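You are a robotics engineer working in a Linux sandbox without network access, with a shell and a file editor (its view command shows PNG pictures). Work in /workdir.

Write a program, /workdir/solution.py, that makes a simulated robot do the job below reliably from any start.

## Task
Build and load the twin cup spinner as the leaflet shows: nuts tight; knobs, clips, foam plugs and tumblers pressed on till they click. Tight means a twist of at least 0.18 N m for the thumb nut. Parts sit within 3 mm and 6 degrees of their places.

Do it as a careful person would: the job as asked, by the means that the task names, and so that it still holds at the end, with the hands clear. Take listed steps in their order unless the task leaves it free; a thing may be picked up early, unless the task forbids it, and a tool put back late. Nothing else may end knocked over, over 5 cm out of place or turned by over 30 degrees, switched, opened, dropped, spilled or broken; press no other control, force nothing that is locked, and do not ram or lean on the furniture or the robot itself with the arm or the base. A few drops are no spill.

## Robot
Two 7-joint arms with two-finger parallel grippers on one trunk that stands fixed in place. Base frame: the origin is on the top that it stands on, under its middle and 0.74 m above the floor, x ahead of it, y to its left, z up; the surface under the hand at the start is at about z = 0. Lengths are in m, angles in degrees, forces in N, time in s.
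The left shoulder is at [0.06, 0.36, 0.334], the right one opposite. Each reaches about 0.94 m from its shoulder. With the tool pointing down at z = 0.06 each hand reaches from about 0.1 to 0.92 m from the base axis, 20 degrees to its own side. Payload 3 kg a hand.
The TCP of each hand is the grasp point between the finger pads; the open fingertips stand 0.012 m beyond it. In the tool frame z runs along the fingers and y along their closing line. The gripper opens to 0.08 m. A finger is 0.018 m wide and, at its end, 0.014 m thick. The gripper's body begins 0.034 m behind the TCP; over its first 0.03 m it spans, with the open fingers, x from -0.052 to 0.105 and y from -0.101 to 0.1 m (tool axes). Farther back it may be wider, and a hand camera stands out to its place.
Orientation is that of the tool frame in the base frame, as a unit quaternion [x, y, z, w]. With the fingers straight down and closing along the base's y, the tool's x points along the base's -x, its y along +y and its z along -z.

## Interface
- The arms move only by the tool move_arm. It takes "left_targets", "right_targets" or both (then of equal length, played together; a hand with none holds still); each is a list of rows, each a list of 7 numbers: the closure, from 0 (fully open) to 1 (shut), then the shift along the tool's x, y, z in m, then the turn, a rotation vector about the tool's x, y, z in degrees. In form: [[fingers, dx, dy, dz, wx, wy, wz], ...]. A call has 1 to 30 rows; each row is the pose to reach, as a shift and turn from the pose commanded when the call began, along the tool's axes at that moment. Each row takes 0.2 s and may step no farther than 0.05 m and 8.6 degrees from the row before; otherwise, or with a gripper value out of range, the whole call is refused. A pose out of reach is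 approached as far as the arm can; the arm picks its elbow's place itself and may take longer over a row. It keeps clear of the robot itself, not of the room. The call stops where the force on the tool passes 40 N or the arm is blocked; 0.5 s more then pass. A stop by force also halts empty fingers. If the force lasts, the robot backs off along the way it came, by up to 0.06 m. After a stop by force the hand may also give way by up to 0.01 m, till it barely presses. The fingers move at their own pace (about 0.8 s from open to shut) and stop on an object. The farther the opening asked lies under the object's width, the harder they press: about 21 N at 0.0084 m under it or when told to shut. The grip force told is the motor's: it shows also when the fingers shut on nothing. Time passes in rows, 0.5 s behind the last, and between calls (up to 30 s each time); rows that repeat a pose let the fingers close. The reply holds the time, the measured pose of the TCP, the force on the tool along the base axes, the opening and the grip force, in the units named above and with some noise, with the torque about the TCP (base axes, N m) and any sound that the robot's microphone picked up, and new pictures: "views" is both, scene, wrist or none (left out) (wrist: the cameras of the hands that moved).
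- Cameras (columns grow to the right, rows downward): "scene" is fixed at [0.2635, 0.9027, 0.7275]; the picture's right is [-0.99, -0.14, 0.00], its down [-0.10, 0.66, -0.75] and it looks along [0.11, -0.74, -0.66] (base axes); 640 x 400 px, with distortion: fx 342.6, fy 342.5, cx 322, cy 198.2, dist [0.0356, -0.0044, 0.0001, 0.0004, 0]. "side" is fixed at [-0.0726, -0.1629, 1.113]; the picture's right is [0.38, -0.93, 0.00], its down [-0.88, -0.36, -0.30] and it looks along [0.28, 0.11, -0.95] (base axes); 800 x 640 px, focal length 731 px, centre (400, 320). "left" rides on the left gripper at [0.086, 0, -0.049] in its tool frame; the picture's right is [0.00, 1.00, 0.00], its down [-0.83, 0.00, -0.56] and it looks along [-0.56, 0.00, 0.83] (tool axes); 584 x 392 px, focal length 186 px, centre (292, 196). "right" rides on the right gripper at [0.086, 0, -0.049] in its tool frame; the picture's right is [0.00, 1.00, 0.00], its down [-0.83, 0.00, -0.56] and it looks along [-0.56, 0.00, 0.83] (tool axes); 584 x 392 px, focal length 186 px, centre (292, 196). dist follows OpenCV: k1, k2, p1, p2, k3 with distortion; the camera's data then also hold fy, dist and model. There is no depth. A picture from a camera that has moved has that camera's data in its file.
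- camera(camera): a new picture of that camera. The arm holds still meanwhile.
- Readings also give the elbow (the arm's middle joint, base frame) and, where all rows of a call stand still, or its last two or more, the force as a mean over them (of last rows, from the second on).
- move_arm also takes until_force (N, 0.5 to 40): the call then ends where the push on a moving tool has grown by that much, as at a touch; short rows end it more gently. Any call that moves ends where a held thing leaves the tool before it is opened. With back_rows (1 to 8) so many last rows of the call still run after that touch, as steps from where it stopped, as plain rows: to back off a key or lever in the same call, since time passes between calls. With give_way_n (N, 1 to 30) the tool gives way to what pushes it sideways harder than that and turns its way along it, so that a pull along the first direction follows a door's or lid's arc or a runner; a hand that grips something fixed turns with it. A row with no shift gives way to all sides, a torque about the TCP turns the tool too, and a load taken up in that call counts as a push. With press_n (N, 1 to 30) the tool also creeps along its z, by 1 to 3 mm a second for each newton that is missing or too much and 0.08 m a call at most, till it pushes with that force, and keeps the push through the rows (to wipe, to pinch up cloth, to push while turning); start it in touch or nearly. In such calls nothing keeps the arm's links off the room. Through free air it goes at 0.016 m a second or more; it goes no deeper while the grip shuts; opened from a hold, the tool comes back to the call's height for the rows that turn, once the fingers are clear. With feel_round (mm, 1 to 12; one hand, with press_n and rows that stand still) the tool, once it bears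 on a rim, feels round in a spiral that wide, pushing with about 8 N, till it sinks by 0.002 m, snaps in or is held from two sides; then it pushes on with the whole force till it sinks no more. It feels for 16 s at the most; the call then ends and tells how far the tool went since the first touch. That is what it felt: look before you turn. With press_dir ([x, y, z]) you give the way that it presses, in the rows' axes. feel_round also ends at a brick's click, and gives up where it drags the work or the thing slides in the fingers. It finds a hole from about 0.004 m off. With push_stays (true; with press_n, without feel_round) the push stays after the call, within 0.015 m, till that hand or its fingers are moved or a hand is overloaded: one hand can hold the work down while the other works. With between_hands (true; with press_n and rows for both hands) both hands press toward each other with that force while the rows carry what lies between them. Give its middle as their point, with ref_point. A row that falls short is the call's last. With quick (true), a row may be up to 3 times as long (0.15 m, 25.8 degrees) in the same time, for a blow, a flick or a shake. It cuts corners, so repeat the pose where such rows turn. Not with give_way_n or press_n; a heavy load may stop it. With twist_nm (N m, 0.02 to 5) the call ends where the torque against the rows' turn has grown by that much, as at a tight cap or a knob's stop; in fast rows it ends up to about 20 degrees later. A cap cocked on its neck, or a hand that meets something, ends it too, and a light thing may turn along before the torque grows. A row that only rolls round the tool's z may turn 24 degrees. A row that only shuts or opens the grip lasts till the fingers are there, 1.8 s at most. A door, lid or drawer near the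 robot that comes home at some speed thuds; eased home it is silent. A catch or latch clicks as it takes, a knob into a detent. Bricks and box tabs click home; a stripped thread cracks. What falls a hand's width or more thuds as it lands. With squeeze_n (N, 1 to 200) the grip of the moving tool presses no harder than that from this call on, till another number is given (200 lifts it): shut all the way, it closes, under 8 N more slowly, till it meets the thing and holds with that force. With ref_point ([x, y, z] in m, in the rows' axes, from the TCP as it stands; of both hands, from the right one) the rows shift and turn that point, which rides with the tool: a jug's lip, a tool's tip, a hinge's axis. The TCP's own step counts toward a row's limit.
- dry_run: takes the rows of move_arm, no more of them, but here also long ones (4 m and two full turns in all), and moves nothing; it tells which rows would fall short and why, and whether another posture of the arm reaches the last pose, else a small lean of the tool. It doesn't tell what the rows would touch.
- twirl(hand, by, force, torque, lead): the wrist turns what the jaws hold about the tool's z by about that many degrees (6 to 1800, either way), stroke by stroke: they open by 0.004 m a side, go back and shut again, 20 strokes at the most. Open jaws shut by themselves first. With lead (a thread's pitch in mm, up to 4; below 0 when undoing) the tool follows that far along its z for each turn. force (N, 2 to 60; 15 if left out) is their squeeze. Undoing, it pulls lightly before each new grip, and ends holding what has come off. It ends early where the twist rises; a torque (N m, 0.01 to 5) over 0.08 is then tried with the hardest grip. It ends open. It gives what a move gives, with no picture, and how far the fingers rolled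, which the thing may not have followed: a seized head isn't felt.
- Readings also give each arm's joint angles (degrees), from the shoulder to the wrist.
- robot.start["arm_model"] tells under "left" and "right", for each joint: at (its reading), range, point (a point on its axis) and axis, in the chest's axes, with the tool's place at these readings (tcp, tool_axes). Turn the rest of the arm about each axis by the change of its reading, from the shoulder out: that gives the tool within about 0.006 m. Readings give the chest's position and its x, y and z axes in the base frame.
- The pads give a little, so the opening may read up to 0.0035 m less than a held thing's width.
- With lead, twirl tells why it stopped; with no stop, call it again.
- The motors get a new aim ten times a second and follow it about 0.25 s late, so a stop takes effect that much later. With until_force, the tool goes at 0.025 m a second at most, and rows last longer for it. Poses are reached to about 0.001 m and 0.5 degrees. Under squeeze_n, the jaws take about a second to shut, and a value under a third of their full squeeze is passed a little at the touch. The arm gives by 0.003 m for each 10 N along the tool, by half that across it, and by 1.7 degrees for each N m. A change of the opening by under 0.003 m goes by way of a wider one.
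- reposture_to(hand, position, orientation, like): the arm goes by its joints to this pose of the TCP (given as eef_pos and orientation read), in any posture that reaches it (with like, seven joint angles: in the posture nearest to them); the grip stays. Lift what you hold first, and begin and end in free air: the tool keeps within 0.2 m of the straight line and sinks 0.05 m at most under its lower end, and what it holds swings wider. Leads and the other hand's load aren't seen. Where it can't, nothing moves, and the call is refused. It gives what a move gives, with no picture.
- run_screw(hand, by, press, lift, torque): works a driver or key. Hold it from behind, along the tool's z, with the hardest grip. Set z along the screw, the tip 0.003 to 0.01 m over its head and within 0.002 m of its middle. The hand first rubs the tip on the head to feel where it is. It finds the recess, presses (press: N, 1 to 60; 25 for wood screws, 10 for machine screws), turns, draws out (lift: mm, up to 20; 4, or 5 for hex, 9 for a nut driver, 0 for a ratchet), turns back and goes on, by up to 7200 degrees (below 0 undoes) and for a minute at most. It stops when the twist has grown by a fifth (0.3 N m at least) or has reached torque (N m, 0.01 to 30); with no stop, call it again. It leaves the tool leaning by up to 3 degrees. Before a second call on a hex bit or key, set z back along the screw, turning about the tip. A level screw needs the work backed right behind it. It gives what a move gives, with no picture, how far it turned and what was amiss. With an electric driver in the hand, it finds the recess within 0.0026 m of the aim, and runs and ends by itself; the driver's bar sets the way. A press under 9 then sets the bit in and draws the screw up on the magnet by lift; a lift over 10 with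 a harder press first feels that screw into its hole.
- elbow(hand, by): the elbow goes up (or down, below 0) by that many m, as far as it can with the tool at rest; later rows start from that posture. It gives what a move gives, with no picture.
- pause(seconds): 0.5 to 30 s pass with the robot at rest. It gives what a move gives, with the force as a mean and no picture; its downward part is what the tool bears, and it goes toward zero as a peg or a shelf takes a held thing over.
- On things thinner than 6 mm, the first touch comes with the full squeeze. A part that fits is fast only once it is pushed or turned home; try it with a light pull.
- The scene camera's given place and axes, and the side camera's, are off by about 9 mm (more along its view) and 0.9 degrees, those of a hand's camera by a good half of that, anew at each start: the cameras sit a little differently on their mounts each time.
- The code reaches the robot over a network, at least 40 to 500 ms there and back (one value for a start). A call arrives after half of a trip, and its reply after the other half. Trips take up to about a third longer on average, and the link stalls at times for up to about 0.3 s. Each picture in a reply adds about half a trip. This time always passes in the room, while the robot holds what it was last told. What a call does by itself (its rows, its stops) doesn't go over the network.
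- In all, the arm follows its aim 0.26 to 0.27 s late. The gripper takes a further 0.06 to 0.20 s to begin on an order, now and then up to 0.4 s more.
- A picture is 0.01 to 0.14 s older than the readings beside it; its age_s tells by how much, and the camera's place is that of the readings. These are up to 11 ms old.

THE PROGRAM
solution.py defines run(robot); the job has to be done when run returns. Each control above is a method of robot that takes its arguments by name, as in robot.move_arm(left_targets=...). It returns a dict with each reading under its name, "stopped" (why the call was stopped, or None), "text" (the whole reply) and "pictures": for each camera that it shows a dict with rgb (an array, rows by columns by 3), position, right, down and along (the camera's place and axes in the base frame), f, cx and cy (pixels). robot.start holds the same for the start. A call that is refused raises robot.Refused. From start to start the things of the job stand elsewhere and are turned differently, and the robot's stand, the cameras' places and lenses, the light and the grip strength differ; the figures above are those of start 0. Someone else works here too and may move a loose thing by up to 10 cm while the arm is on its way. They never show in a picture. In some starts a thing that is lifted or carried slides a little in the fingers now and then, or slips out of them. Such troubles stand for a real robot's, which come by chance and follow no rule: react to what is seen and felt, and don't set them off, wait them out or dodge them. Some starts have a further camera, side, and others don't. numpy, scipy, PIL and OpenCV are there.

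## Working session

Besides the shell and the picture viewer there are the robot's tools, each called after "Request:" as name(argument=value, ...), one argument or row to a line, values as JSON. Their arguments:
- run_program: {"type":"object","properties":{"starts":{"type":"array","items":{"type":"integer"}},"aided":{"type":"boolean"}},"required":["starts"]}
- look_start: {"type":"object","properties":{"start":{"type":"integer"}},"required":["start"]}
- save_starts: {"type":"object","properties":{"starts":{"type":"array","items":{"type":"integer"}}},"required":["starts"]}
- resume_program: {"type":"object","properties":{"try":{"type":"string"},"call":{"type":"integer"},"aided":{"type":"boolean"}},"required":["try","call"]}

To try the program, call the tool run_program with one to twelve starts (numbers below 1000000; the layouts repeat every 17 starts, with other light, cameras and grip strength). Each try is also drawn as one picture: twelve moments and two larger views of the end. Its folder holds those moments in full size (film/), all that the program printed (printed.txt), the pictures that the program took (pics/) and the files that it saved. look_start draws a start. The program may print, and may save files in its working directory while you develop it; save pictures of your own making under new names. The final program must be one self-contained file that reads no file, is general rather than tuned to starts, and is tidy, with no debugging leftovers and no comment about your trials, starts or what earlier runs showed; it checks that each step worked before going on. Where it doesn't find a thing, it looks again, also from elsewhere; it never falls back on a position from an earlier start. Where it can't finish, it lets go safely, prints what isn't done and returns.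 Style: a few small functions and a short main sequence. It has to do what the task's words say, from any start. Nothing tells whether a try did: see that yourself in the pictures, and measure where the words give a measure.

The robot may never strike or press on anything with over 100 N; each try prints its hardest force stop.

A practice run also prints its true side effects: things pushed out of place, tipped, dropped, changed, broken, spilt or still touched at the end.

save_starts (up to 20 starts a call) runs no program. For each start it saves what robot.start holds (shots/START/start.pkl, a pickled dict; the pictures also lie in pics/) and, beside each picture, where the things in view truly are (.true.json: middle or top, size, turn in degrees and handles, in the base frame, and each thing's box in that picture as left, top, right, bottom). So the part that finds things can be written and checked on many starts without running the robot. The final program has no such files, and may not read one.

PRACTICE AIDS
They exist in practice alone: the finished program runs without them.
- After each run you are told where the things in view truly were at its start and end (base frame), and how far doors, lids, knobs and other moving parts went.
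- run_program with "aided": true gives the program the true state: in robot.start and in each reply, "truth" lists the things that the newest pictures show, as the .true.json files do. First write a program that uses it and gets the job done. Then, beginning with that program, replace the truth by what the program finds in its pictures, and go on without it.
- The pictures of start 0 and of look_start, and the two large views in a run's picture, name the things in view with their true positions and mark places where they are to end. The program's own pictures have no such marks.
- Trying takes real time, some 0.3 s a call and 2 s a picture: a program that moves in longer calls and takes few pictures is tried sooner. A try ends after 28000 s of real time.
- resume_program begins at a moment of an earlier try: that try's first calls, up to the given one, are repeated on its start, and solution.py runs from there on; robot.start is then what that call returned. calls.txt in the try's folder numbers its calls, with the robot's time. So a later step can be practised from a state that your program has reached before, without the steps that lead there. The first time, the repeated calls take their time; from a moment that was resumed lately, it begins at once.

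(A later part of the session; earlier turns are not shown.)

```bash
cd /workdir; cat src/10_geom.py src/20_parts.py src/25_kinds.py
```

```text
"""Builds and loads the twin cup spinner. Lengths are in mm, angles in degrees, poses are 4 x 4 matrices."""
import itertools
import re
from functools import cached_property

import cv2
import numpy as np
from numpy.linalg import inv, norm
from scipy.spatial.distance import cdist
from scipy.spatial.transform import Rotation

cv2.setNumThreads(1)
X, Y, Z = np.eye(3)
FAR = 40.0  # clearances beyond this don't matter
TRIES = 12
RANDOM = np.random.default_rng(0)


class Trouble(Exception):
    """A step did not work out."""


class Touch(Trouble):
    """The hand or its load met something on the way down."""


# ---------------------------------------------------------------- geometry

def pose(shift=(0, 0, 0), turn=(0, 0, 0)):
    """The pose with this shift and rotation vector."""
    result = np.eye(4)
    result[:3, :3], result[:3, 3] = cv2.Rodrigues(np.radians(turn, dtype=float))[0], shift
    return result


def axes_pose(origin, x, z):
    return np.vstack([np.column_stack([x, np.cross(z, x), z, origin]), [0, 0, 0, 1]])


def turn_about(point, turn):
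    return pose(point, turn) @ pose(-np.asarray(point, float))


def raised(frames, heights):
    frames = np.array(frames)
    frames[..., 2, 3] += heights
    return frames


def turn_of(frame):
    return np.degrees(Rotation.from_matrix(frame[..., :3, :3]).as_rotvec())


def apply(frame, points):
    """Points carried by a pose, or by each of several."""
    return points @ np.swapaxes(frame[..., :3, :3], -1, -2) + frame[..., None, :3, 3]


def unit(vector):
    return vector / np.maximum(norm(vector, axis=-1, keepdims=True), 1e-9)


def blend(first, last, share):
    return pose(share * (last - first)[:3, 3]) @ first @ pose(turn=share * turn_of(inv(first) @ last))


def between(first, last, step, turn_step):
    """Evenly spaced poses that lead from first to last."""
    count = int(max(norm((last - first)[:3, 3]) / step, norm(turn_of(inv(first) @ last)) / turn_step)) + 1
    return [blend(first, last, k / count) for k in range(1, count + 1)]


class Solid:
    """A box whose edges along one axis may be rounded; fully rounded, it is a cylinder."""

    def __init__(self, x, y, z, radius=0.0, axis=2, colour=None):
        low, high = np.array([span if np.ndim(span) else (-span, span) for span in (x, y, z)], float).T
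        self.centre, self.half, self.radius, self.colour = (low + high) / 2, (high - low) / 2, radius, colour
        self.order = [(axis + 1) % 3, (axis + 2) % 3, axis]
        self.u, self.v, self.w = np.eye(3)[self.order]
        self.length = self.half[axis]
        self.core = (self.half - radius) * (self.u + self.v)

    def distance(self, points):
        u, v, w = (abs(points[..., k] - self.centre[k]) - self.half[k] for k in self.order)
        u, v = u + self.radius, v + self.radius
        side = np.hypot(np.maximum(u, 0), np.maximum(v, 0)) + np.minimum(np.maximum(u, v), 0) - self.radius
        return np.hypot(np.maximum(side, 0), np.maximum(w, 0)) + np.minimum(np.maximum(side, w), 0)

    def outward(self, angles):
        """Side normals at these angles (radians) and the outline's points that belong to them."""
        normals = np.outer(np.cos(angles), self.u) + np.outer(np.sin(angles), self.v)
        return normals, self.centre + np.sign(normals) * self.core + self.radius * normals

    def outline(self, step):
        """Points and tangents round the middle cross-section."""
        corners = self.outward((np.arange(64) + 0.5) * np.pi / 32)[1]
        sides = np.roll(corners, -1, 0) - corners
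        ends = np.cumsum(norm(sides, axis=1))
        count = max(int(ends[-1] / step), 8)
        along = (np.arange(count) + 0.5) * ends[-1] / count
        k = np.searchsorted(ends, along)
        return corners[k] + sides[k] - unit(sides[k]) * (ends[k] - along)[:, None], unit(sides[k])

    def skin(self, step):
        """Points all over the surface."""
        loop = np.vstack([self.outline(step)[0], self.outward(np.pi / 4 * np.arange(1, 8, 2))[1]])
        heights = np.linspace(-self.length, self.length, int(2 * self.length / step) + 2)
        spans = [np.linspace(-h, h, int(2 * h / step) + 2)[1:-1] for h in self.half[self.order[:2]]]
        cap = self.centre + np.reshape([a * self.u + b * self.v for a, b in itertools.product(*spans)], (-1, 3))
        cap = cap[self.distance(cap) < 0]
        return np.vstack([loop + h * self.w for h in heights] + [cap + h * self.w for h in heights[[0, -1]]])

    def creases(self, step):
        """Points and tangents along the sharp edges."""
        loop, tangents = self.outline(step)
        lines = [(loop + h * self.w, tangents) for h in (-self.length, self.length)]
        return lines + (self.uprights(np.pi / 4 * np.arange(1, 8, 2), step) if not self.radius else [])

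    def limbs(self, eye, step):
        """Points and tangents along the two lines where the rounded side turns away from the eye."""
        angles = (np.arange(180) + 0.5) * np.pi / 90
        normals, points = self.outward(angles)
        facing = ((eye - points) * normals).sum(1) > 0
        return self.uprights(angles[facing != np.roll(facing, 1)], step) if self.radius else []

    def uprights(self, angles, step):
        heights = np.linspace(-self.length, self.length, int(2 * self.length / step) + 2)[1:-1, None]
        return [(foot + heights * self.w, np.tile(self.w, (len(heights), 1))) for foot in self.outward(angles)[1]]

    @cached_property
    def faces(self):
        normals, points = self.outward(np.linspace(0, 2 * np.pi, 24 if self.radius else 4, endpoint=False))
        offsets = np.r_[(normals * points).sum(1), self.length + np.array([1, -1]) * (self.centre @ self.w)]
        return np.vstack([normals, self.w, -self.w]), offsets - 0.1 - 0.009 * self.radius

    def hides(self, points, eye):
        normals, offsets = self.faces
        slope = normals @ (eye - points).T + 1e-9
        crossing = (offsets[:, None] - normals @ points.T) / slope
        return np.where(slope < 0, crossing, 0).max(0) < np.where(slope > 0, crossing, 1).min(0)


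def cylinder(radius, span, axis=2, at=(0, 0), colour=None):
    spans = [(c - radius, c + radius) for c in at]
    spans.insert(axis, span)
    return Solid(*spans, radius, axis, colour)


class Shape:
    """A union of solids."""

    def __init__(self, *solids, step=10.0):
        self.solids, self.step = solids, step
        low = np.min([s.centre - s.half for s in solids], 0)
        high = np.max([s.centre + s.half for s in solids], 0)
        self.centre, self.size = (low + high) / 2, high - low
        self.corners = np.array(list(itertools.product(*zip(low, high))))

    def distance(self, points):
        return np.min([s.distance(points) for s in self.solids], 0)

    def hides(self, points, eye):
        return np.any([s.hides(points, eye) for s in self.solids], 0)

    @cached_property
    def skin(self):
        points = np.vstack([s.skin(self.step) for s in self.solids])
        return points[self.distance(points) > -0.2]

    @cached_property
    def patches(self):
        """For each colour, points on the surface, away from the edges."""
        found = {}
        for solid in self.solids:
            if solid.colour not in (None, 'steel') and np.sort(solid.half)[1] > 3:
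                points = solid.skin(self.step / 2)
                inner = (abs(points - solid.centre) < solid.half - 1.5).sum(1) >= 2 - bool(solid.radius)
                found.setdefault(solid.colour, []).append(points[inner & (self.distance(points) > -0.2)])
        return [(colour, RANDOM.permutation(np.vstack(points))[:150]) for colour, points in found.items()]

    @cached_property
    def creases(self):
        """For each solid, its sharp edges without the seams where it runs flush into a like one."""
        found = []
        for solid in self.solids:
            points, tangents = map(np.vstack, zip(*solid.creases(self.step / 3)))
            across = unit(np.cross(tangents, (0.3, 0.5, 0.8)))
            ring = [points + 0.3 * (np.cos(a) * across + np.sin(a) * np.cross(tangents, across))
                    for a in np.arange(12) * np.pi / 6]
            alike = Shape(*(s for s in self.solids if s.colour == solid.colour))
            sharp = ~np.isin((alike.distance(np.array(ring)) < 0).sum(0), (5, 6, 7, 12))
            found.append((points[sharp], tangents[sharp]))
        return found

    def edges(self, eye):
        """Points and tangents of the edges that a camera at this point can tell apart.

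        Black shows only its outline, a thin blue wall only its lit rim, any other thin solid only its outline."""
        lines = [(*line, np.full(len(line[0]), k)) for k, solid in enumerate(self.solids)
                 for line in [self.creases[k]] + solid.limbs(eye, self.step / 3)]
        points, tangents, owner = map(np.concatenate, zip(*lines))
        seen = ~self.hides(points, eye)
        points, tangents, owner = points[seen], tangents[seen], owner[seen]
        beyond, plain = points + 200 * unit(points - eye), np.ones(len(points), bool)
        black = np.array([solid.colour == 'black' for solid in self.solids])[owner]
        for k, solid in enumerate(self.solids):
            which = black if solid.colour == 'black' else owner == k
            if solid.colour == 'black' or norm(eye - solid.centre) > 70 * solid.half.min():
                plain[which] &= solid.hides(points[which], beyond[which]) == (solid.colour == 'blue')
        return points[plain], tangents[plain]


class Thing:
    """A shape that stands somewhere in the room. Its riders keep their places on it when it moves."""

    def __init__(self, name, shape, place=None):
        self.name, self.shape, self.riders, self.pose = name, shape, [], place

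    @property
    def pose(self):
        return self._pose

    @pose.setter
    def pose(self, place):
        self._pose = place
        for rider in self.riders:
            rider.pose = place @ rider.place

    @property
    def centre(self):
        return apply(self.pose, self.shape.centre)[0]


def clearance(points, things, radii=0.0):
    """For each row of points, how far the balls round them stay from the things."""
    flat = points.reshape(-1, 3)
    columns, radii = flat.T.copy(), np.broadcast_to(radii, points.shape[:-1]).ravel()
    best, reach = np.full(len(flat), FAR), FAR + radii.max()
    low, high = columns.min(1), columns.max(1)
    for thing in things:
        corners = apply(thing.pose, thing.shape.corners)
        first, last = corners.min(0) - reach, corners.max(0) + reach
        if (first < high).all() and (last > low).all():
            near = np.flatnonzero(columns[2] < last[2])
            for k in (0, 1):
                near = near[abs(2 * columns[k, near] - first[k] - last[k]) < last[k] - first[k]]
            if len(near):
                distance = thing.shape.distance(apply(inv(thing.pose), flat[near])) - radii[near]
                best[near] = np.minimum(best[near], distance)
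    return best.reshape(points.shape[:-1]).min(-1)

# ---------------------------------------------------------------- the kit

def mirrored(*spans):
    """A span and its mirror image."""
    return [(low, high) for a, b in spans for low, high in ((a, b), (-b, -a))]


STUDS = np.array([(-170, -60, 0), (-170, 60, 0), (-15, 0, 0)], float)


def plate_shape():
    solids = [Solid(190, 100, (0, 7), colour='gold')]
    solids += [cylinder(3, (7, 20), at=stud[:2], colour='steel') for stud in STUDS]
    for lane, side in itertools.product((-60, 60), (-1, 1)):
        for x, y, length, width in ((-115, 26.5 * side, 25, 2), (-15 + 14.5 * side, 0, 2, 16),
                                    (100 + 73 * side, 0, 2, 12), (100, 30 * side, 50, 2)):
            solids.append(Solid((x - length, x + length), (lane + y - width, lane + y + width), (7, 10), colour='black'))
    return Shape(*solids, step=18.0)


def arm_shape(colour):
    return Shape(Solid((-85, -63), 6, 6, colour='steel'), cylinder(11, (-63, 85), 0, colour='white'),
                 cylinder(15, (10.5, 18.5), 0, colour=colour))


PLATE = plate_shape()
RIM, RIM_TANGENTS = PLATE.solids[0].outline(20)
MOTOR = Shape(Solid((-62, 32), 24, (0, 4), colour='gold'), Solid((-6.5, 36), 23, (4, 85), 2, colour='gold'),
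              cylinder(3, (85, 96), at=(14, 0), colour='steel'), cylinder(13, (36, 62), 0, (0, 62), 'steel'))
BRIDGE = Shape(Solid(12, 83, (0, 4), colour='gold'),
               *(Solid(12, y, (4, 28), colour='gold') for y in mirrored((37.5, 83))),
               *(Solid(12, y, (28, 34), colour='gold') for y in mirrored((42.5, 78))),
               *(Solid(4, y, (34, 42), colour='steel') for y in mirrored((52, 68))))
NUT = Shape(cylinder(8.3, (0, 8)), cylinder(12.8, (8, 20.3), colour='red'), step=7.0)
KNOB = Shape(cylinder(10.6, (0, 18), colour='black'), step=7.0)
SADDLE = Shape(Solid(12, 18, (0, 14.5), colour='white'),
               *(Solid(12, y, (14.5, 30), colour='white') for y in mirrored((11.5, 18))), step=8.0)
CLIP = Shape(Solid(12, 23, (46, 53), colour='black'),
             *(Solid(12, y, (0, 46), colour='black') for y in mirrored((19, 23))), step=8.0)
TRAY = Shape(Solid(69, 26, (0, 2), colour='blue'),
             *(Solid(66, y, (0, 16), colour='blue') for y in mirrored((24.5, 27))),
             *(Solid(x, 23, (0, 16), colour='blue') for x in mirrored((67.5, 70))))
ARMS = {colour: arm_shape(colour) for colour in ('green', 'pink')}
PLUGS = {colour: Shape(cylinder(23, (0, 126), colour=colour), step=12.0) for colour in ('green', 'pink')}
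TUMBLERS = {colour: Shape(cylinder(26.5, (0, 130), colour=colour), step=12.0) for colour in ('white', 'black')}

WALL = Shape(Solid((8, 2000), 2000, (0, 2000)))
RACK = Shape(Solid(58, 50, (0, 8)), *(Solid(x, 50, (0, 24)) for x in mirrored((38, 52))))
LEAFLET = Shape(Solid((0, 4), 211, (7, 103)), Solid((-0.5, 0), (-185, -54), (19, 87), colour='gold'), step=24.0)
LEAFLET_STAND = Shape(Solid((0, 12), 212, (0, 308)), Solid((0, 130), 170, (0, 308)))
LEAN = pose(turn=31 * Y)

class Grasp:
    """The tool's pose in a part's frame, the part's width there, and a cost for being less than ideal."""

    def __init__(self, tool, width, cost):
        self.tool, self.width, self.cost = tool, width, cost


def grasps(points, width, closing=Y, pitches=range(-45, 46, 15), ideal=0, cost=0):
    """Grasps at some points, the best first, pitched about the closing line, with the camera on either side."""
    return [Grasp(pose(point, pitch * closing) @ axes_pose(np.zeros(3), side * np.cross(Z, closing), -Z), width,
                  cost + 6 * k + 0.3 * abs(pitch - ideal))
            for k, point in enumerate(points) for pitch in pitches for side in (1, -1)]


def lying(shape, turn):
    """The pose in which a shape, turned so, touches the bench."""
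    return pose(-apply(pose(turn=turn), shape.skin)[:, 2].min() * Z, turn)


class Kind:
    """A kind of part: how it looks, how it is held and how it goes on; how it may lie after a fall and be held then."""

    def __init__(self, shape, likeness, folds, holds, entry, force, clicks=False, falls=(), spots=()):
        self.shape, self.likeness, self.folds = shape, likeness, folds
        self.entry, self.force, self.clicks = np.array(entry, float), force, clicks
        self.turns = np.array([pose(turn=360 * k / folds * Z) for k in range(folds)])
        self.rests = [lying(shape, turn) for turn in (0 * Z, *falls)]
        self.ends_alike = len(shape.solids) == 1
        self.grasps = holds[::1 + (folds == ROUND)]
        self.spares = [Grasp(grasp.tool @ pose(-back * Z), width, 30 + 2 * back) for point, width, closing in spots
                       for grasp in grasps([point], width, closing, np.arange(-180, 180, 7.5))[::1 + (folds == ROUND)]
                       for back in (0, 5, 9.5)]


class ArmKind(Kind):
    """A collar arm. It comes on a rack; on the bench it lies on its collar and rolls."""

    def __init__(self, shape):
        holds = grasps([(14.5, 0, 0), (14.5, 0, 4)], 30, ideal=15) + grasps([(72, 0, 2)], 22, Y, (0, 15, 30, 40, 47, 54), cost=60)
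        super().__init__(shape, 0.52, 1, holds, (26, 0, 0), 10)
        self.rests = [pose(RACK_HEIGHT * Z), lying(shape, -3 * Y)]


def sleeve_kind(shape, likeness, entry):
    """A plug or a tumbler: it comes standing and goes on lying."""
    (width, _, top), tilts = shape.size, (-90, -75, -60, -45, -30, 30, 45, 60, 75, 90)
    holds = [Grasp(grasp.tool, width, 0.2 * (45 - depth)) for depth in (45, 28, 14)
             for grasp in grasps([(0, 0, top - depth)], width, pitches=tilts)]
    return Kind(shape, likeness, ROUND, holds, (entry, 0, 0), 12, True, (90 * Y, 180 * Y),
                [((0, 0, z), width, Y) for z in (30, top - 30)])


ROUND = 24
RACK_HEIGHT = 27
AXIS_HEIGHT = 69  # of the motors' sockets
NUT_TRAVEL = 6.7  # how far a nut runs down its stud
TIGHT = 0.23  # N m
RUB = 200  # how far from its middle the plate rubs on the bench
KINDS = {
    'motor': Kind(
        MOTOR, 0.67, 1, grasps([(14, 0, 70), (14, 0, 76)], 48)
        + grasps([(14, y, z) for y, z in ((16, 33), (-16, 33), (22, 82), (-22, 82), (0, 88.5))], 44, X,
                 range(-75, 76, 15), cost=80), (0, 0, 17), 8, falls=(90 * X, -90 * X, 64 * Y, -124 * Y),
        spots=[((14, y, z), 44, X) for y in (-14, 14) for z in (33, 78)] + [((10, 0, 60), 48, Y)]),
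    'bridge': Kind(
        BRIDGE, 0.6, 2, grasps([(0, 60, 22)], 46) + grasps([(0, 60, 22), (0, 74, 24)], 24, X, cost=60), (0, 0, 17), 8,
        falls=(90 * Y, 180 * Y), spots=[((x, 60, 19), 46, Y) for x in (-4, 4)] + [((0, 60, 8), 24, X)]),
    'nut': Kind(
        NUT, 0.85, ROUND, grasps([(0, 0, 18), (0, 0, 21.5)], 25.5, pitches=range(-63, 64, 9)), (0, 0, 7.5), 4,
        falls=(90 * Y, 61 * Y, 180 * Y), spots=[((0, 0, z), 25.5, Y) for z in (9, 14)]),
    'knob': Kind(
        KNOB, 0.9, ROUND, grasps([(0, 0, 16), (0, 0, 19), (0, 0, 22)], 21), (0, 0, 13), 12, True,
        falls=(90 * Y, 180 * Y), spots=[((0, 0, z), 21, Y) for z in (7, 11)]),
    'saddle': Kind(
        SADDLE, 0.45, 2, grasps([(0, 0, 21), (0, 0, 26)], 36)[::2]
        + grasps([(0, 0, 17), (0, 14, 24), (0, -14, 24)], 24, X, cost=50)[::2], (0, 0, 11), 8,
        falls=(90 * Y, 90 * X, 180 * X), spots=[((0, 0, 15), 36, Y), ((0, 0, 11), 24, X)]),
    'tray': Kind(
        TRAY, 0.8, 2, grasps([(0, 0, 17.5), (0, 0, 20.5), (25, 0, 20.5), (-25, 0, 20.5)], 54)[::2], (0, 0, 7), 6,
        falls=(90 * Y, 180 * Y), spots=[((x, 0, z), 54, Y) for x in (-50, 50) for z in (5, 11)]),
    'clip': Kind(
        CLIP, 0.76, 2, grasps([(0, 0, 44)], 46)[::2]
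        + grasps([(0, 0, 59.5), (0, 19, 55), (0, -19, 55)], 24, X, cost=80)[::2], (0, 0, 48), 12, True,
        falls=(90 * Y, 90 * X, 180 * X), spots=[((0, 0, z), 46, Y) for z in (12, 42)] + [((0, 20, 48), 24, X)]),
    **{f'{colour} arm': ArmKind(shape) for colour, shape in ARMS.items()},
    **{f'{colour} plug': sleeve_kind(shape, 0.84, 71) for colour, shape in PLUGS.items()},
    'white tumbler': sleeve_kind(TUMBLERS['white'], 0.58, 122),
    'black tumbler': sleeve_kind(TUMBLERS['black'], 0.9, 122),
}
SEARCH_ORDER = ('motor', 'bridge', 'nut', 'clip', 'knob', 'saddle', 'green plug', 'pink plug', 'black tumbler', 'tray',
                'green arm', 'pink arm', 'white tumbler')


def leaflet_steps():
    """The kinds of the parts and their places on the plate, in the leaflet's order."""
    def pair(kinds, x, z, turn=0 * Y):
        return [(kind, pose((x, lane, z), turn)) for kind, lane in zip(kinds, (60, -60))]

    return (pair(['motor'] * 2, -124, 7) + [('bridge', pose((-15, 0, 7)))]
            + pair(['nut'] * 2, -170, 10 + NUT_TRAVEL) + [('nut', pose((-15, 0, 10 + NUT_TRAVEL)))]
            + pair(['knob'] * 2, -110, 93) + pair(['saddle'] * 2, -15, 41) + pair(['tray'] * 2, 100, 7)
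            + pair(['green arm', 'pink arm'], 1, AXIS_HEIGHT) + pair(['clip'] * 2, -15, 35)
            + pair(['green plug', 'pink plug'], 20, 68, 90 * Y)
            + pair(['white tumbler', 'black tumbler'], 31, 68, 90 * Y))


class Part(Thing):
    """A part of the kit. Once fitted, it has a place on the plate; while astray, it is not where its pose says."""

    def __init__(self, name):
        super().__init__(name, KINDS[name].shape)
        self.kind, self.place, self.astray = KINDS[name], None, True
        self.maybe_reversed = False  # once it has been lost, a plain cylinder's open end may be either

    @property
    def toppled(self):
        return bool(self.pose[2, 2] < 0.85)
```

```bash
cd /workdir; cat src/30_kin.py src/40_arm.py
```

```text
# ---------------------------------------------------------------- the arms' geometry

CAMERA = pose((86, 0, -49), (-26.76, -26.76, 87.09))  # a hand camera's nominal mount
PALM = Shape(Solid(23, 102, (-62, -34), 8), Solid(32, 104, (-132, -62), 20),
             Solid((76, 106), 16, (-72, -34)), Solid((25, 85), 10, (-100, -60)),
             Solid((-53, -25), 15, (-95, -46)), step=14.0)
FINGER = np.array([(x, y, z) for z, half, thick in ((12, 9, 14), (4, 9, 14), (-4, 9, 14), (-10, 9.5, 18), (-16, 10, 22),
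                                                    (-22, 10.5, 26.5), (-30, 10.5, 26.5))
                   for x in (-half, 0, half) for y in (0, thick / 2, thick)])
HAND_BALLS = np.array([(0, -70, -80), (0, 0, -80), (0, 70, -80), (70, 0, -65), (0, 0, -20)], float)
HAND = -len(HAND_BALLS)  # where they begin among an arm's balls


def hand_points(gap):
    finger = FINGER + gap / 2 * Y
    return np.vstack([PALM.skin, finger, finger * (1, -1, 1)])


def spin(axis, angles):
    """Rotation matrices about one axis."""
    cross, angles = np.cross(np.eye(3), axis), np.radians(angles)[..., None, None]
    return np.eye(3) + np.sin(angles) * cross + (1 - np.cos(angles)) * (cross @ cross)


def rotate(matrices, vectors):
    return (matrices @ vectors[..., None])[..., 0]


def angle_about(axis, first, second):
    along = (first @ axis) * (second @ axis)
    return np.degrees(np.arctan2(np.cross(first, second) @ axis, (first * second).sum(-1) - along))


def two_turns(outer, inner, first, second, sign):
    """The angles about two square axes that carry one vector to another; NaN where there are none."""
    a, b = second @ outer, first @ inner
    with np.errstate(invalid='ignore'):
        c = sign * np.sqrt((first * first).sum(-1) - a * a - b * b)
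    middle = a[..., None] * outer + b[..., None] * inner + c[..., None] * np.cross(outer, inner)
    return angle_about(outer, middle, second), angle_about(inner, first, middle)


class Linkage:
    """The kinematics of one arm."""

    def __init__(self, start, name):
        model = start['arm_model'][name]
        chest = axes_pose(1000 * np.array(start['chest position']), *np.array(start['chest axes'])[[0, 2]])
        self.zero, (self.low, self.high) = np.array(model['at']), np.array(model['range']).T
        self.points = apply(chest, 1000 * np.array(model['point']))
        self.axes = unit(np.array(model['axis']) @ chest[:3, :3].T)
        self.tool = chest @ axes_pose(1000 * np.array(model['tcp']), *np.array(model['tool_axes'])[[0, 2]])

    def forward(self, postures):
        """The tool's poses and the joints' points and axes."""
        frames, step = np.tile(np.eye(4), (2, len(postures), 1, 1))
        points, axes = np.zeros((2, len(postures), 7, 3))
        for j, (point, axis) in enumerate(zip(self.points, self.axes)):
            points[:, j], axes[:, j] = apply(frames, point[None])[:, 0], frames[:, :3, :3] @ axis
            step[:, :3, :3] = spin(axis, postures[:, j] - self.zero[j])
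            step[:, :3, 3] = point - step[:, :3, :3] @ point
            frames = frames @ step
        return frames @ self.tool, points, axes

    def balls(self, postures):
        """The centres and radii of balls that cover the arm from the shoulder to the fingers."""
        tools, points, axes = self.forward(postures)
        shoulder, upper, elbow, wrist = (points[:, j] for j in (1, 2, 3, 5))
        forearm = axes[:, 4] * ((elbow - wrist) * axes[:, 4]).sum(1, keepdims=True)
        balls = [(shoulder + side * 65 * axes[:, 1], 66) for side in (-1, 1)]
        balls += [(shoulder + t * (upper - shoulder), 65) for t in (0.3, 0.55, 0.8)]
        balls += [(wrist + t * forearm, 62) for t in (0.85, 0.65)]
        for side in (-1, 1):
            balls += [(elbow + side * 58 * axes[:, 3], 62), (wrist + side * 55 * axes[:, 5], 62)]
            balls += [(wrist + t * forearm + side * 60 * axes[:, 5], 48) for t in (0.45, 0.22)]
        balls += [(tools[:, :3, 3] - back * tools[:, :3, 2], 52) for back in (245, 200, 155)]
        balls += [(centres, 42) for centres in apply(tools, HAND_BALLS).swapaxes(0, 1)]
        return np.stack([b[0] for b in balls], 1), np.array([b[1] for b in balls], float)

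    def slack(self, postures):
        return np.minimum(postures - self.low, self.high - postures).min(-1)

    def postures(self, tools, step=12.0):
        """Postures that reach these poses, on every branch and for many angles of the last joint, and whose they are."""
        a, (shoulder, elbow, wrist, last) = self.axes, self.points[[1, 3, 5, 6]]
        which, q7, side = (v.ravel() for v in np.meshgrid(
            np.arange(len(tools)), np.arange(self.low[6] + 5, self.high[6], step) - self.zero[6], (-1, 1)))
        motion, undo = (np.asarray(tools) @ inv(self.tool))[which], spin(a[6], -q7)
        turned = motion[:, :3, :3] @ undo
        back = shoulder - motion[:, :3, 3] - rotate(motion[:, :3, :3], last + undo @ (wrist - last))
        lower, upper = wrist - elbow, shoulder - elbow
        with np.errstate(invalid='ignore'):
            bend = np.degrees(np.arccos((lower @ lower + upper @ upper - (back * back).sum(1))
                                        / (2 * norm(lower) * norm(upper))))
        now = angle_about(a[3], upper, lower)
        q4 = np.sign(now) * bend - now
        q5, q6 = two_turns(a[4], a[5], rotate(turned.swapaxes(1, 2), back), spin(a[3], -q4) @ upper - lower, side)
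        rest, found = turned @ (spin(a[3], q4) @ spin(a[4], q5) @ spin(a[5], q6)).swapaxes(1, 2), []
        for flip in (-1, 1):
            q1, q2 = two_turns(a[0], a[1], np.tile(a[2], (len(q7), 1)), rest @ a[2], flip)
            q3 = angle_about(a[2], a[1], rotate((spin(a[0], q1) @ spin(a[1], q2)).swapaxes(1, 2), rest @ a[1]))
            found.append((np.column_stack([q1, q2, q3, q4, q5, q6, q7]) + self.zero - self.low) % 360 + self.low)
        found = np.vstack(found)
        within = self.slack(found) > 4
        return found[within], np.tile(which, 2)[within]

    def jacobians(self, postures):
        """The tool's poses, and how it shifts and turns with each joint; a degree counts as 5 mm."""
        tools, points, axes = self.forward(postures)
        return tools, np.dstack([np.cross(axes, tools[:, None, :3, 3] - points) * np.pi / 180, 5 * axes])

    def agility(self, postures):
        """How readily the tool moves in its worst direction: zero in a singular posture, about two in a good one."""
        return np.linalg.svd(self.jacobians(postures)[1], compute_uv=False)[:, -1]

    def track(self, postures, paths):
        """How each posture changes, by the least joint motion, along its path of tool poses; NaN where it can't."""
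        trail = [postures]
        for tools in np.swapaxes(paths, 0, 1):
            for _ in range(3):
                now, jacobian = self.jacobians(postures)
                error = np.c_[(tools - now)[:, :3, 3], 5 * turn_of(tools[:, :3, :3] @ now[:, :3, :3].swapaxes(1, 2))]
                weights = np.linalg.solve(jacobian.swapaxes(1, 2) @ jacobian + 0.02 * np.eye(6), error[..., None])
                postures = postures + np.clip(jacobian @ weights, -25, 25)[..., 0]
            trail.append(np.where(norm(error, axis=1, keepdims=True) < 3, postures, np.nan))
        return np.stack(trail, 1)

    def strain(self, postures):
        """A cost for cramped, stretched or twisted postures."""
        elbow = np.interp(postures[..., 3], (0, 55, 152, 172), (80, 0, 0, 70))
        return 0.35 * np.maximum(19 - self.slack(postures), 0) ** 2 + elbow + abs(postures) @ (0.05, 0, 0.15, 0, 0.15, 0, 0)


def distance_in_joints(first, second):
    return 0.2 * abs(first - second).max(-1) + 0.05 * abs(first - second).sum(-1)


# ---------------------------------------------------------------- moving the arms

OPEN = 80.0
BASE = Shape(Solid((-150, 76), 92, (0, 25), 70), Solid((-130, 70), 70, (0, 140), 68), cylinder(60, (0, 334)))
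MARGIN = 30  # that the robot keeps from itself
KEEP_OFF = Shape(Solid((-180, 106), 122, (0, 55), 100), Solid((-160, 100), 100, (0, 165), 98), cylinder(90, (0, 334)))
MAST = Shape(cylinder(24, (0, 830)), Solid((-40, 120), 70, (740, 950)))
MAST_FOOT = Shape(Solid((-95, 85), 34, (60, 105), 10), cylinder(50, (0, 60), at=(10, 0)))


class Cell:
    """The robot, its last readings and all that is known to stand round it."""

    def __init__(self, robot):
        self.robot, self.reading = robot, robot.start
        self.arms = [Arm(self, name) for name in ('left', 'right')]
        self.fixtures = [Thing('bench', Shape(Solid(3000, 3000, (-500, 0))), pose()),
                         Thing('mast', MAST, pose((10, 0, 90), -13 * Y)), Thing('mast', MAST_FOOT, pose())]
        self.fixtures += [Thing(name, shape, pose(arm.points[1] * (1, 1, 0)))
                          for arm in self.arms for name, shape in (('base', BASE), ('keep off', KEEP_OFF))]
        self.room, self.parts, self.plate = {}, [], Thing('plate', PLATE)
        self.plate.kind, self.plate.astray = Kind(PLATE, 0.65, 1, [], 0 * Z, 0), False

    def obstacles(self, *but):
        held = [arm.load for arm in self.arms] + [part for part in self.parts if part.astray]
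        return [thing for thing in (*self.fixtures, *self.room.values(), self.plate, *self.parts)
                if thing.pose is not None and thing not in but and thing not in held]

    def standing(self, *but):
        """The obstacles that stand on the bench and are as large as their shapes."""
        return [thing for thing in self.obstacles(*but) if thing.name not in ('bench', 'wall', 'unseen', 'keep off')]

    def choose_homes(self):
        """Picks for each arm a high posture to wait in, turned outward as far as the walls allow."""
        homes = np.array([(-turn, -25, 0, 115, 0, 85, 0) for turn in (75, 50, 25, 0)], float)
        for arm in self.arms:
            arm.home = homes[np.argmax(np.r_[arm.body_room(homes[:-1]) > 30, True])]

    def call(self, control, **arguments):
        try:
            self.reading = getattr(self.robot, control)(**arguments)
        except self.robot.Refused as refusal:
            raise Trouble(f'{control} was refused: {refusal}') from None
        return self.reading


class Arm(Linkage):
    def __init__(self, cell, name):
        super().__init__(cell.reading, name)
        self.cell, self.name, self.mount, self.closure = cell, name, CAMERA, 0.0
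        self.load, self.hold, self.held_gap = None, None, 0  # what the hand holds, its pose in the tool frame, its width
        self.imprint, self.misses = None, 0  # how the load looked at first; how often it has missed its place
        self.home, self.trail = None, []  # the posture to wait in; the poses that lead back to free air
        self.attempts, self.failures = [], []  # the tool's poses in the present piece of work, and where work failed

    def read(self, key):
        return np.array(self.cell.reading[f'{self.name}_{key}'])

    @property
    def other(self):
        return next(arm for arm in self.cell.arms if arm is not self)

    @property
    def posture(self):
        return self.read('joint angles')

    @property
    def gap(self):
        return 1000 * self.read('finger_gap')

    @property
    def pose(self):
        return pose(1000 * self.read('eef_pos'), Rotation.from_quat(self.read('orientation')).as_rotvec(degrees=True))

    def body_room(self, postures, other=None):
        """How far the arm, its hand aside, stays from the room and from the other arm in the given posture."""
        balls, radii = self.balls(postures)
        rooms = [clearance(balls[:, 4:HAND], self.cell.obstacles(), radii[4:HAND])]
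        for near, far, margin in ((slice(2), slice(8, HAND), MARGIN - 4), (slice(7), slice(HAND, None), 0)):
            apart = norm(balls[:, far, None] - balls[:, None, near], axis=-1) - radii[far, None] - radii[near]
            rooms.append(apart.min((1, 2)) - margin)
        if other is not None:
            apart = (cdist(balls.reshape(-1, 3), self.other.balls(other[None])[0][0]) - radii).min(1)
            rooms.append((apart.reshape(len(balls), -1) - radii).min(1) - MARGIN)
        return np.min(rooms, 0)

    def room(self, postures, other=None):
        """How far the arm, its hand and its load stay from everything else."""
        points = hand_points(self.gap)[::3]
        if self.load:
            points = np.vstack([points, apply(self.hold, self.load.shape.skin[::2])])
        hand = clearance(apply(self.forward(postures)[0], points), self.cell.obstacles())
        return np.minimum(hand, self.body_room(postures, self.other.posture if other is None else other))

    def route(self, goal, margin=22.0):
        """Postures that lead clear of everything from the present one to the goal."""
        ends = np.array([self.posture, goal])
        slack = np.minimum(self.room(ends) - 2, margin)

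        def free(first, last):
            steps = np.linspace(first, last, int(abs(last - first).max() / 2.5) + 3)
            needed = np.min(slack + 0.6 * abs(steps[:, None] - ends).max(-1), 1).clip(max=margin)
            return all((self.room(steps[k::n]) >= needed[k::n]).all() for k, n in ((2, 6), (0, 1)))

        if free(*ends):
            return [goal]
        trees = [[[end]] for end in ends]
        for spread in (10, 25, 45, 70):
            shares = RANDOM.uniform(0, 1, (150, 1))
            vias = ends[0] + shares * (goal - ends[0]) + RANDOM.normal(0, spread, (150, 7))
            vias = vias.clip(self.low + 12, self.high - 12)
            vias = vias[self.room(vias) > margin + 5]
            for via in vias[np.argsort(norm(vias[:, None] - ends, axis=-1).sum(1))][:20]:
                nearest = [sorted(tree, key=lambda way: len(way) * 60 + norm(way[-1] - via))[:2] for tree in trees]
                ways = [next((way + [via] for way in near if free(way[-1], via)), None) for near in nearest]
                if all(ways):
                    return ways[0][1:] + ways[1][-2::-1]
                for tree, way in zip(trees, ways):
                    tree += [way] if way else []
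        raise Trouble(f'no free way for the {self.name} arm')

    def travel(self, goal, tool=None):
        """Goes by the joints to a posture, ending exactly on the tool's pose if one is given."""
        stops, last = [], self.posture
        for via in self.route(goal):
            stops, last = stops + self.legs(last, via), via
        for stop in stops:
            self.swing(stop, tool if stop is stops[-1] else None)
            if abs(self.posture - stop).max() > 25:
                raise Trouble(f'the {self.name} arm took another posture')

    def swing(self, goal, tool=None):
        """One leg by the joints; the stretches where that is refused, as near the other arm, go by rows."""
        vias = np.linspace(self.posture, goal, int(abs(goal - self.posture).max() / 15) + 2)[1:]
        stops = list(zip(vias, self.forward(vias)[0]))
        stops[-1] = stops[-1] if tool is None else (goal, tool)
        while stops:
            reached = next((k for k in reversed(range(len(stops))) if self.reposture(*stops[k])), None)
            if reached is None:
                self.slide(stops[0][1], 15)
            del stops[:(reached or 0) + 1]

    def reposture(self, posture, tool):
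        try:
            reply = self.cell.call('reposture_to', hand=self.name, position=(tool[:3, 3] / 1000).tolist(),
                                   orientation=Rotation.from_matrix(tool[:3, :3]).as_quat().tolist(), like=posture.tolist())
        except Trouble:
            return None
        return self.checked(reply)

    def legs(self, first, last):
        """Splits a move by the joints until the tool keeps near a straight line in each leg."""
        path = self.forward(np.linspace(first, last, 7))[0][:, :3, 3]
        bulge, sag = norm(path - np.linspace(*path[[0, -1]], 7), axis=1).max(), path[[0, -1], 2].min() - path[:, 2].min()
        if bulge < 120 and sag < 25 and abs(last - first).max() < 130:
            return [last]
        return self.legs(first, (first + last) / 2) + self.legs((first + last) / 2, last)

    def checked(self, reply):
        """Passes a reply on unless the call was stopped; word that a load has left counts only while one is held."""
        if reply['stopped'] and (self.load or 'left the tool' not in reply['stopped']):
            raise Trouble(f"the {self.name} arm stopped: {reply['stopped']}")
        return reply

    def play(self, tools, closures=None, start=None, **options):
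        """Runs the tool through poses in one call; start is the commanded pose, if that isn't the measured one."""
        steps = inv(self.pose if start is None else start) @ np.array(tools)
        closures = closures or [self.closure] * len(tools)
        rows, self.closure = np.c_[closures, steps[:, :3, 3] / 1000, turn_of(steps)], closures[-1]
        return self.cell.call('move_arm', **{f'{self.name}_targets': rows.tolist()}, **options)

    def slide(self, tool, step=25.0, **options):
        """Moves the tool along a straight line; tells whether it got there without a touch."""
        for _ in range(3):
            reply = self.play(between(self.pose, tool, step, 7.0)[:28], **options)
            if 'as was asked' in (reply['stopped'] or ''):
                return False
            self.checked(reply)
            if norm((tool - self.pose)[:3, 3]) < 3.5 and norm(turn_of(inv(self.pose) @ tool)) < 2.5:
                return True
        raise Trouble(f'the {self.name} arm fell short')

    def still(self, rows=1, **options):
        """Rows without any shift, for the fingers or for pressing."""
        targets = [[self.closure] + [0.0] * 6] * rows
        return self.cell.call('move_arm', **{f'{self.name}_targets': targets}, **options)

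    def jaws(self, gap, **options):
        self.closure = float(np.clip(1 - gap / OPEN, 0, 1))
        return self.still(**options)

    def best_posture(self, tools, margin=25.0):
        """Of all ways to reach one of these poses, the roomy one that is nearest: its cost, the posture, the pose."""
        postures, which = self.postures(tools)
        cost = self.strain(postures) + distance_in_joints(postures, self.posture)
        order = np.argsort(cost)[:300]
        for chunk in np.array_split(order, len(order) // 30 + 1) if len(order) else ():
            for k in chunk[self.room(postures[chunk], self.other.home) > margin]:
                return cost[k], postures[k], tools[which[k]]
        return np.inf, None, None

    def ways(self, paths, costs, groups):
        """The best ways to run through paths of tool poses: their costs, first postures and paths' numbers."""
        postures, which = self.postures(paths[:, 0])
        rank = costs[which] + self.strain(postures)
        for key, most in ((which, 6), (groups[which], 40)):
            rank[rank_within(key, rank) >= most] = np.inf
        best = np.argsort(rank)[:min(np.isfinite(rank).sum(), 500)]
        trails, which = self.track(postures[best], paths[which[best], 1:]), which[best]
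        good = self.slack(trails).min(1) > 3
        if not good.any():
            return [], [], which[good]
        trails, which = trails[good], which[good]
        room = self.body_room(trails[:, 1::2].reshape(-1, 7), self.other.home).reshape(len(which), -1).min(1)
        cost = costs[which] + self.strain(trails).max(1) + 2 * np.maximum(25 - room, 0)
        cost += 0.2 * abs(np.diff(trails, axis=1)).max((1, 2))
        cost += 70 * np.maximum(1.3 - self.agility(trails[:, 3:].reshape(-1, 7)).reshape(len(which), -1).min(1), 0)
        return cost[room > 4], trails[room > 4, 0], which[room > 4]

    def go(self, posture, tool):
        self.other.park()
        self.travel(posture, tool)

    def park(self):
        if abs(self.posture - self.home).max() > 12:
            self.travel(self.home)


def rank_within(groups, costs):
    """For each entry, how many of its group cost less."""
    order, ranks = np.lexsort((costs, groups)), np.zeros(len(costs), int)
    ranks[order] = np.arange(len(costs)) - np.searchsorted(groups[order], groups[order])
    return ranks
```

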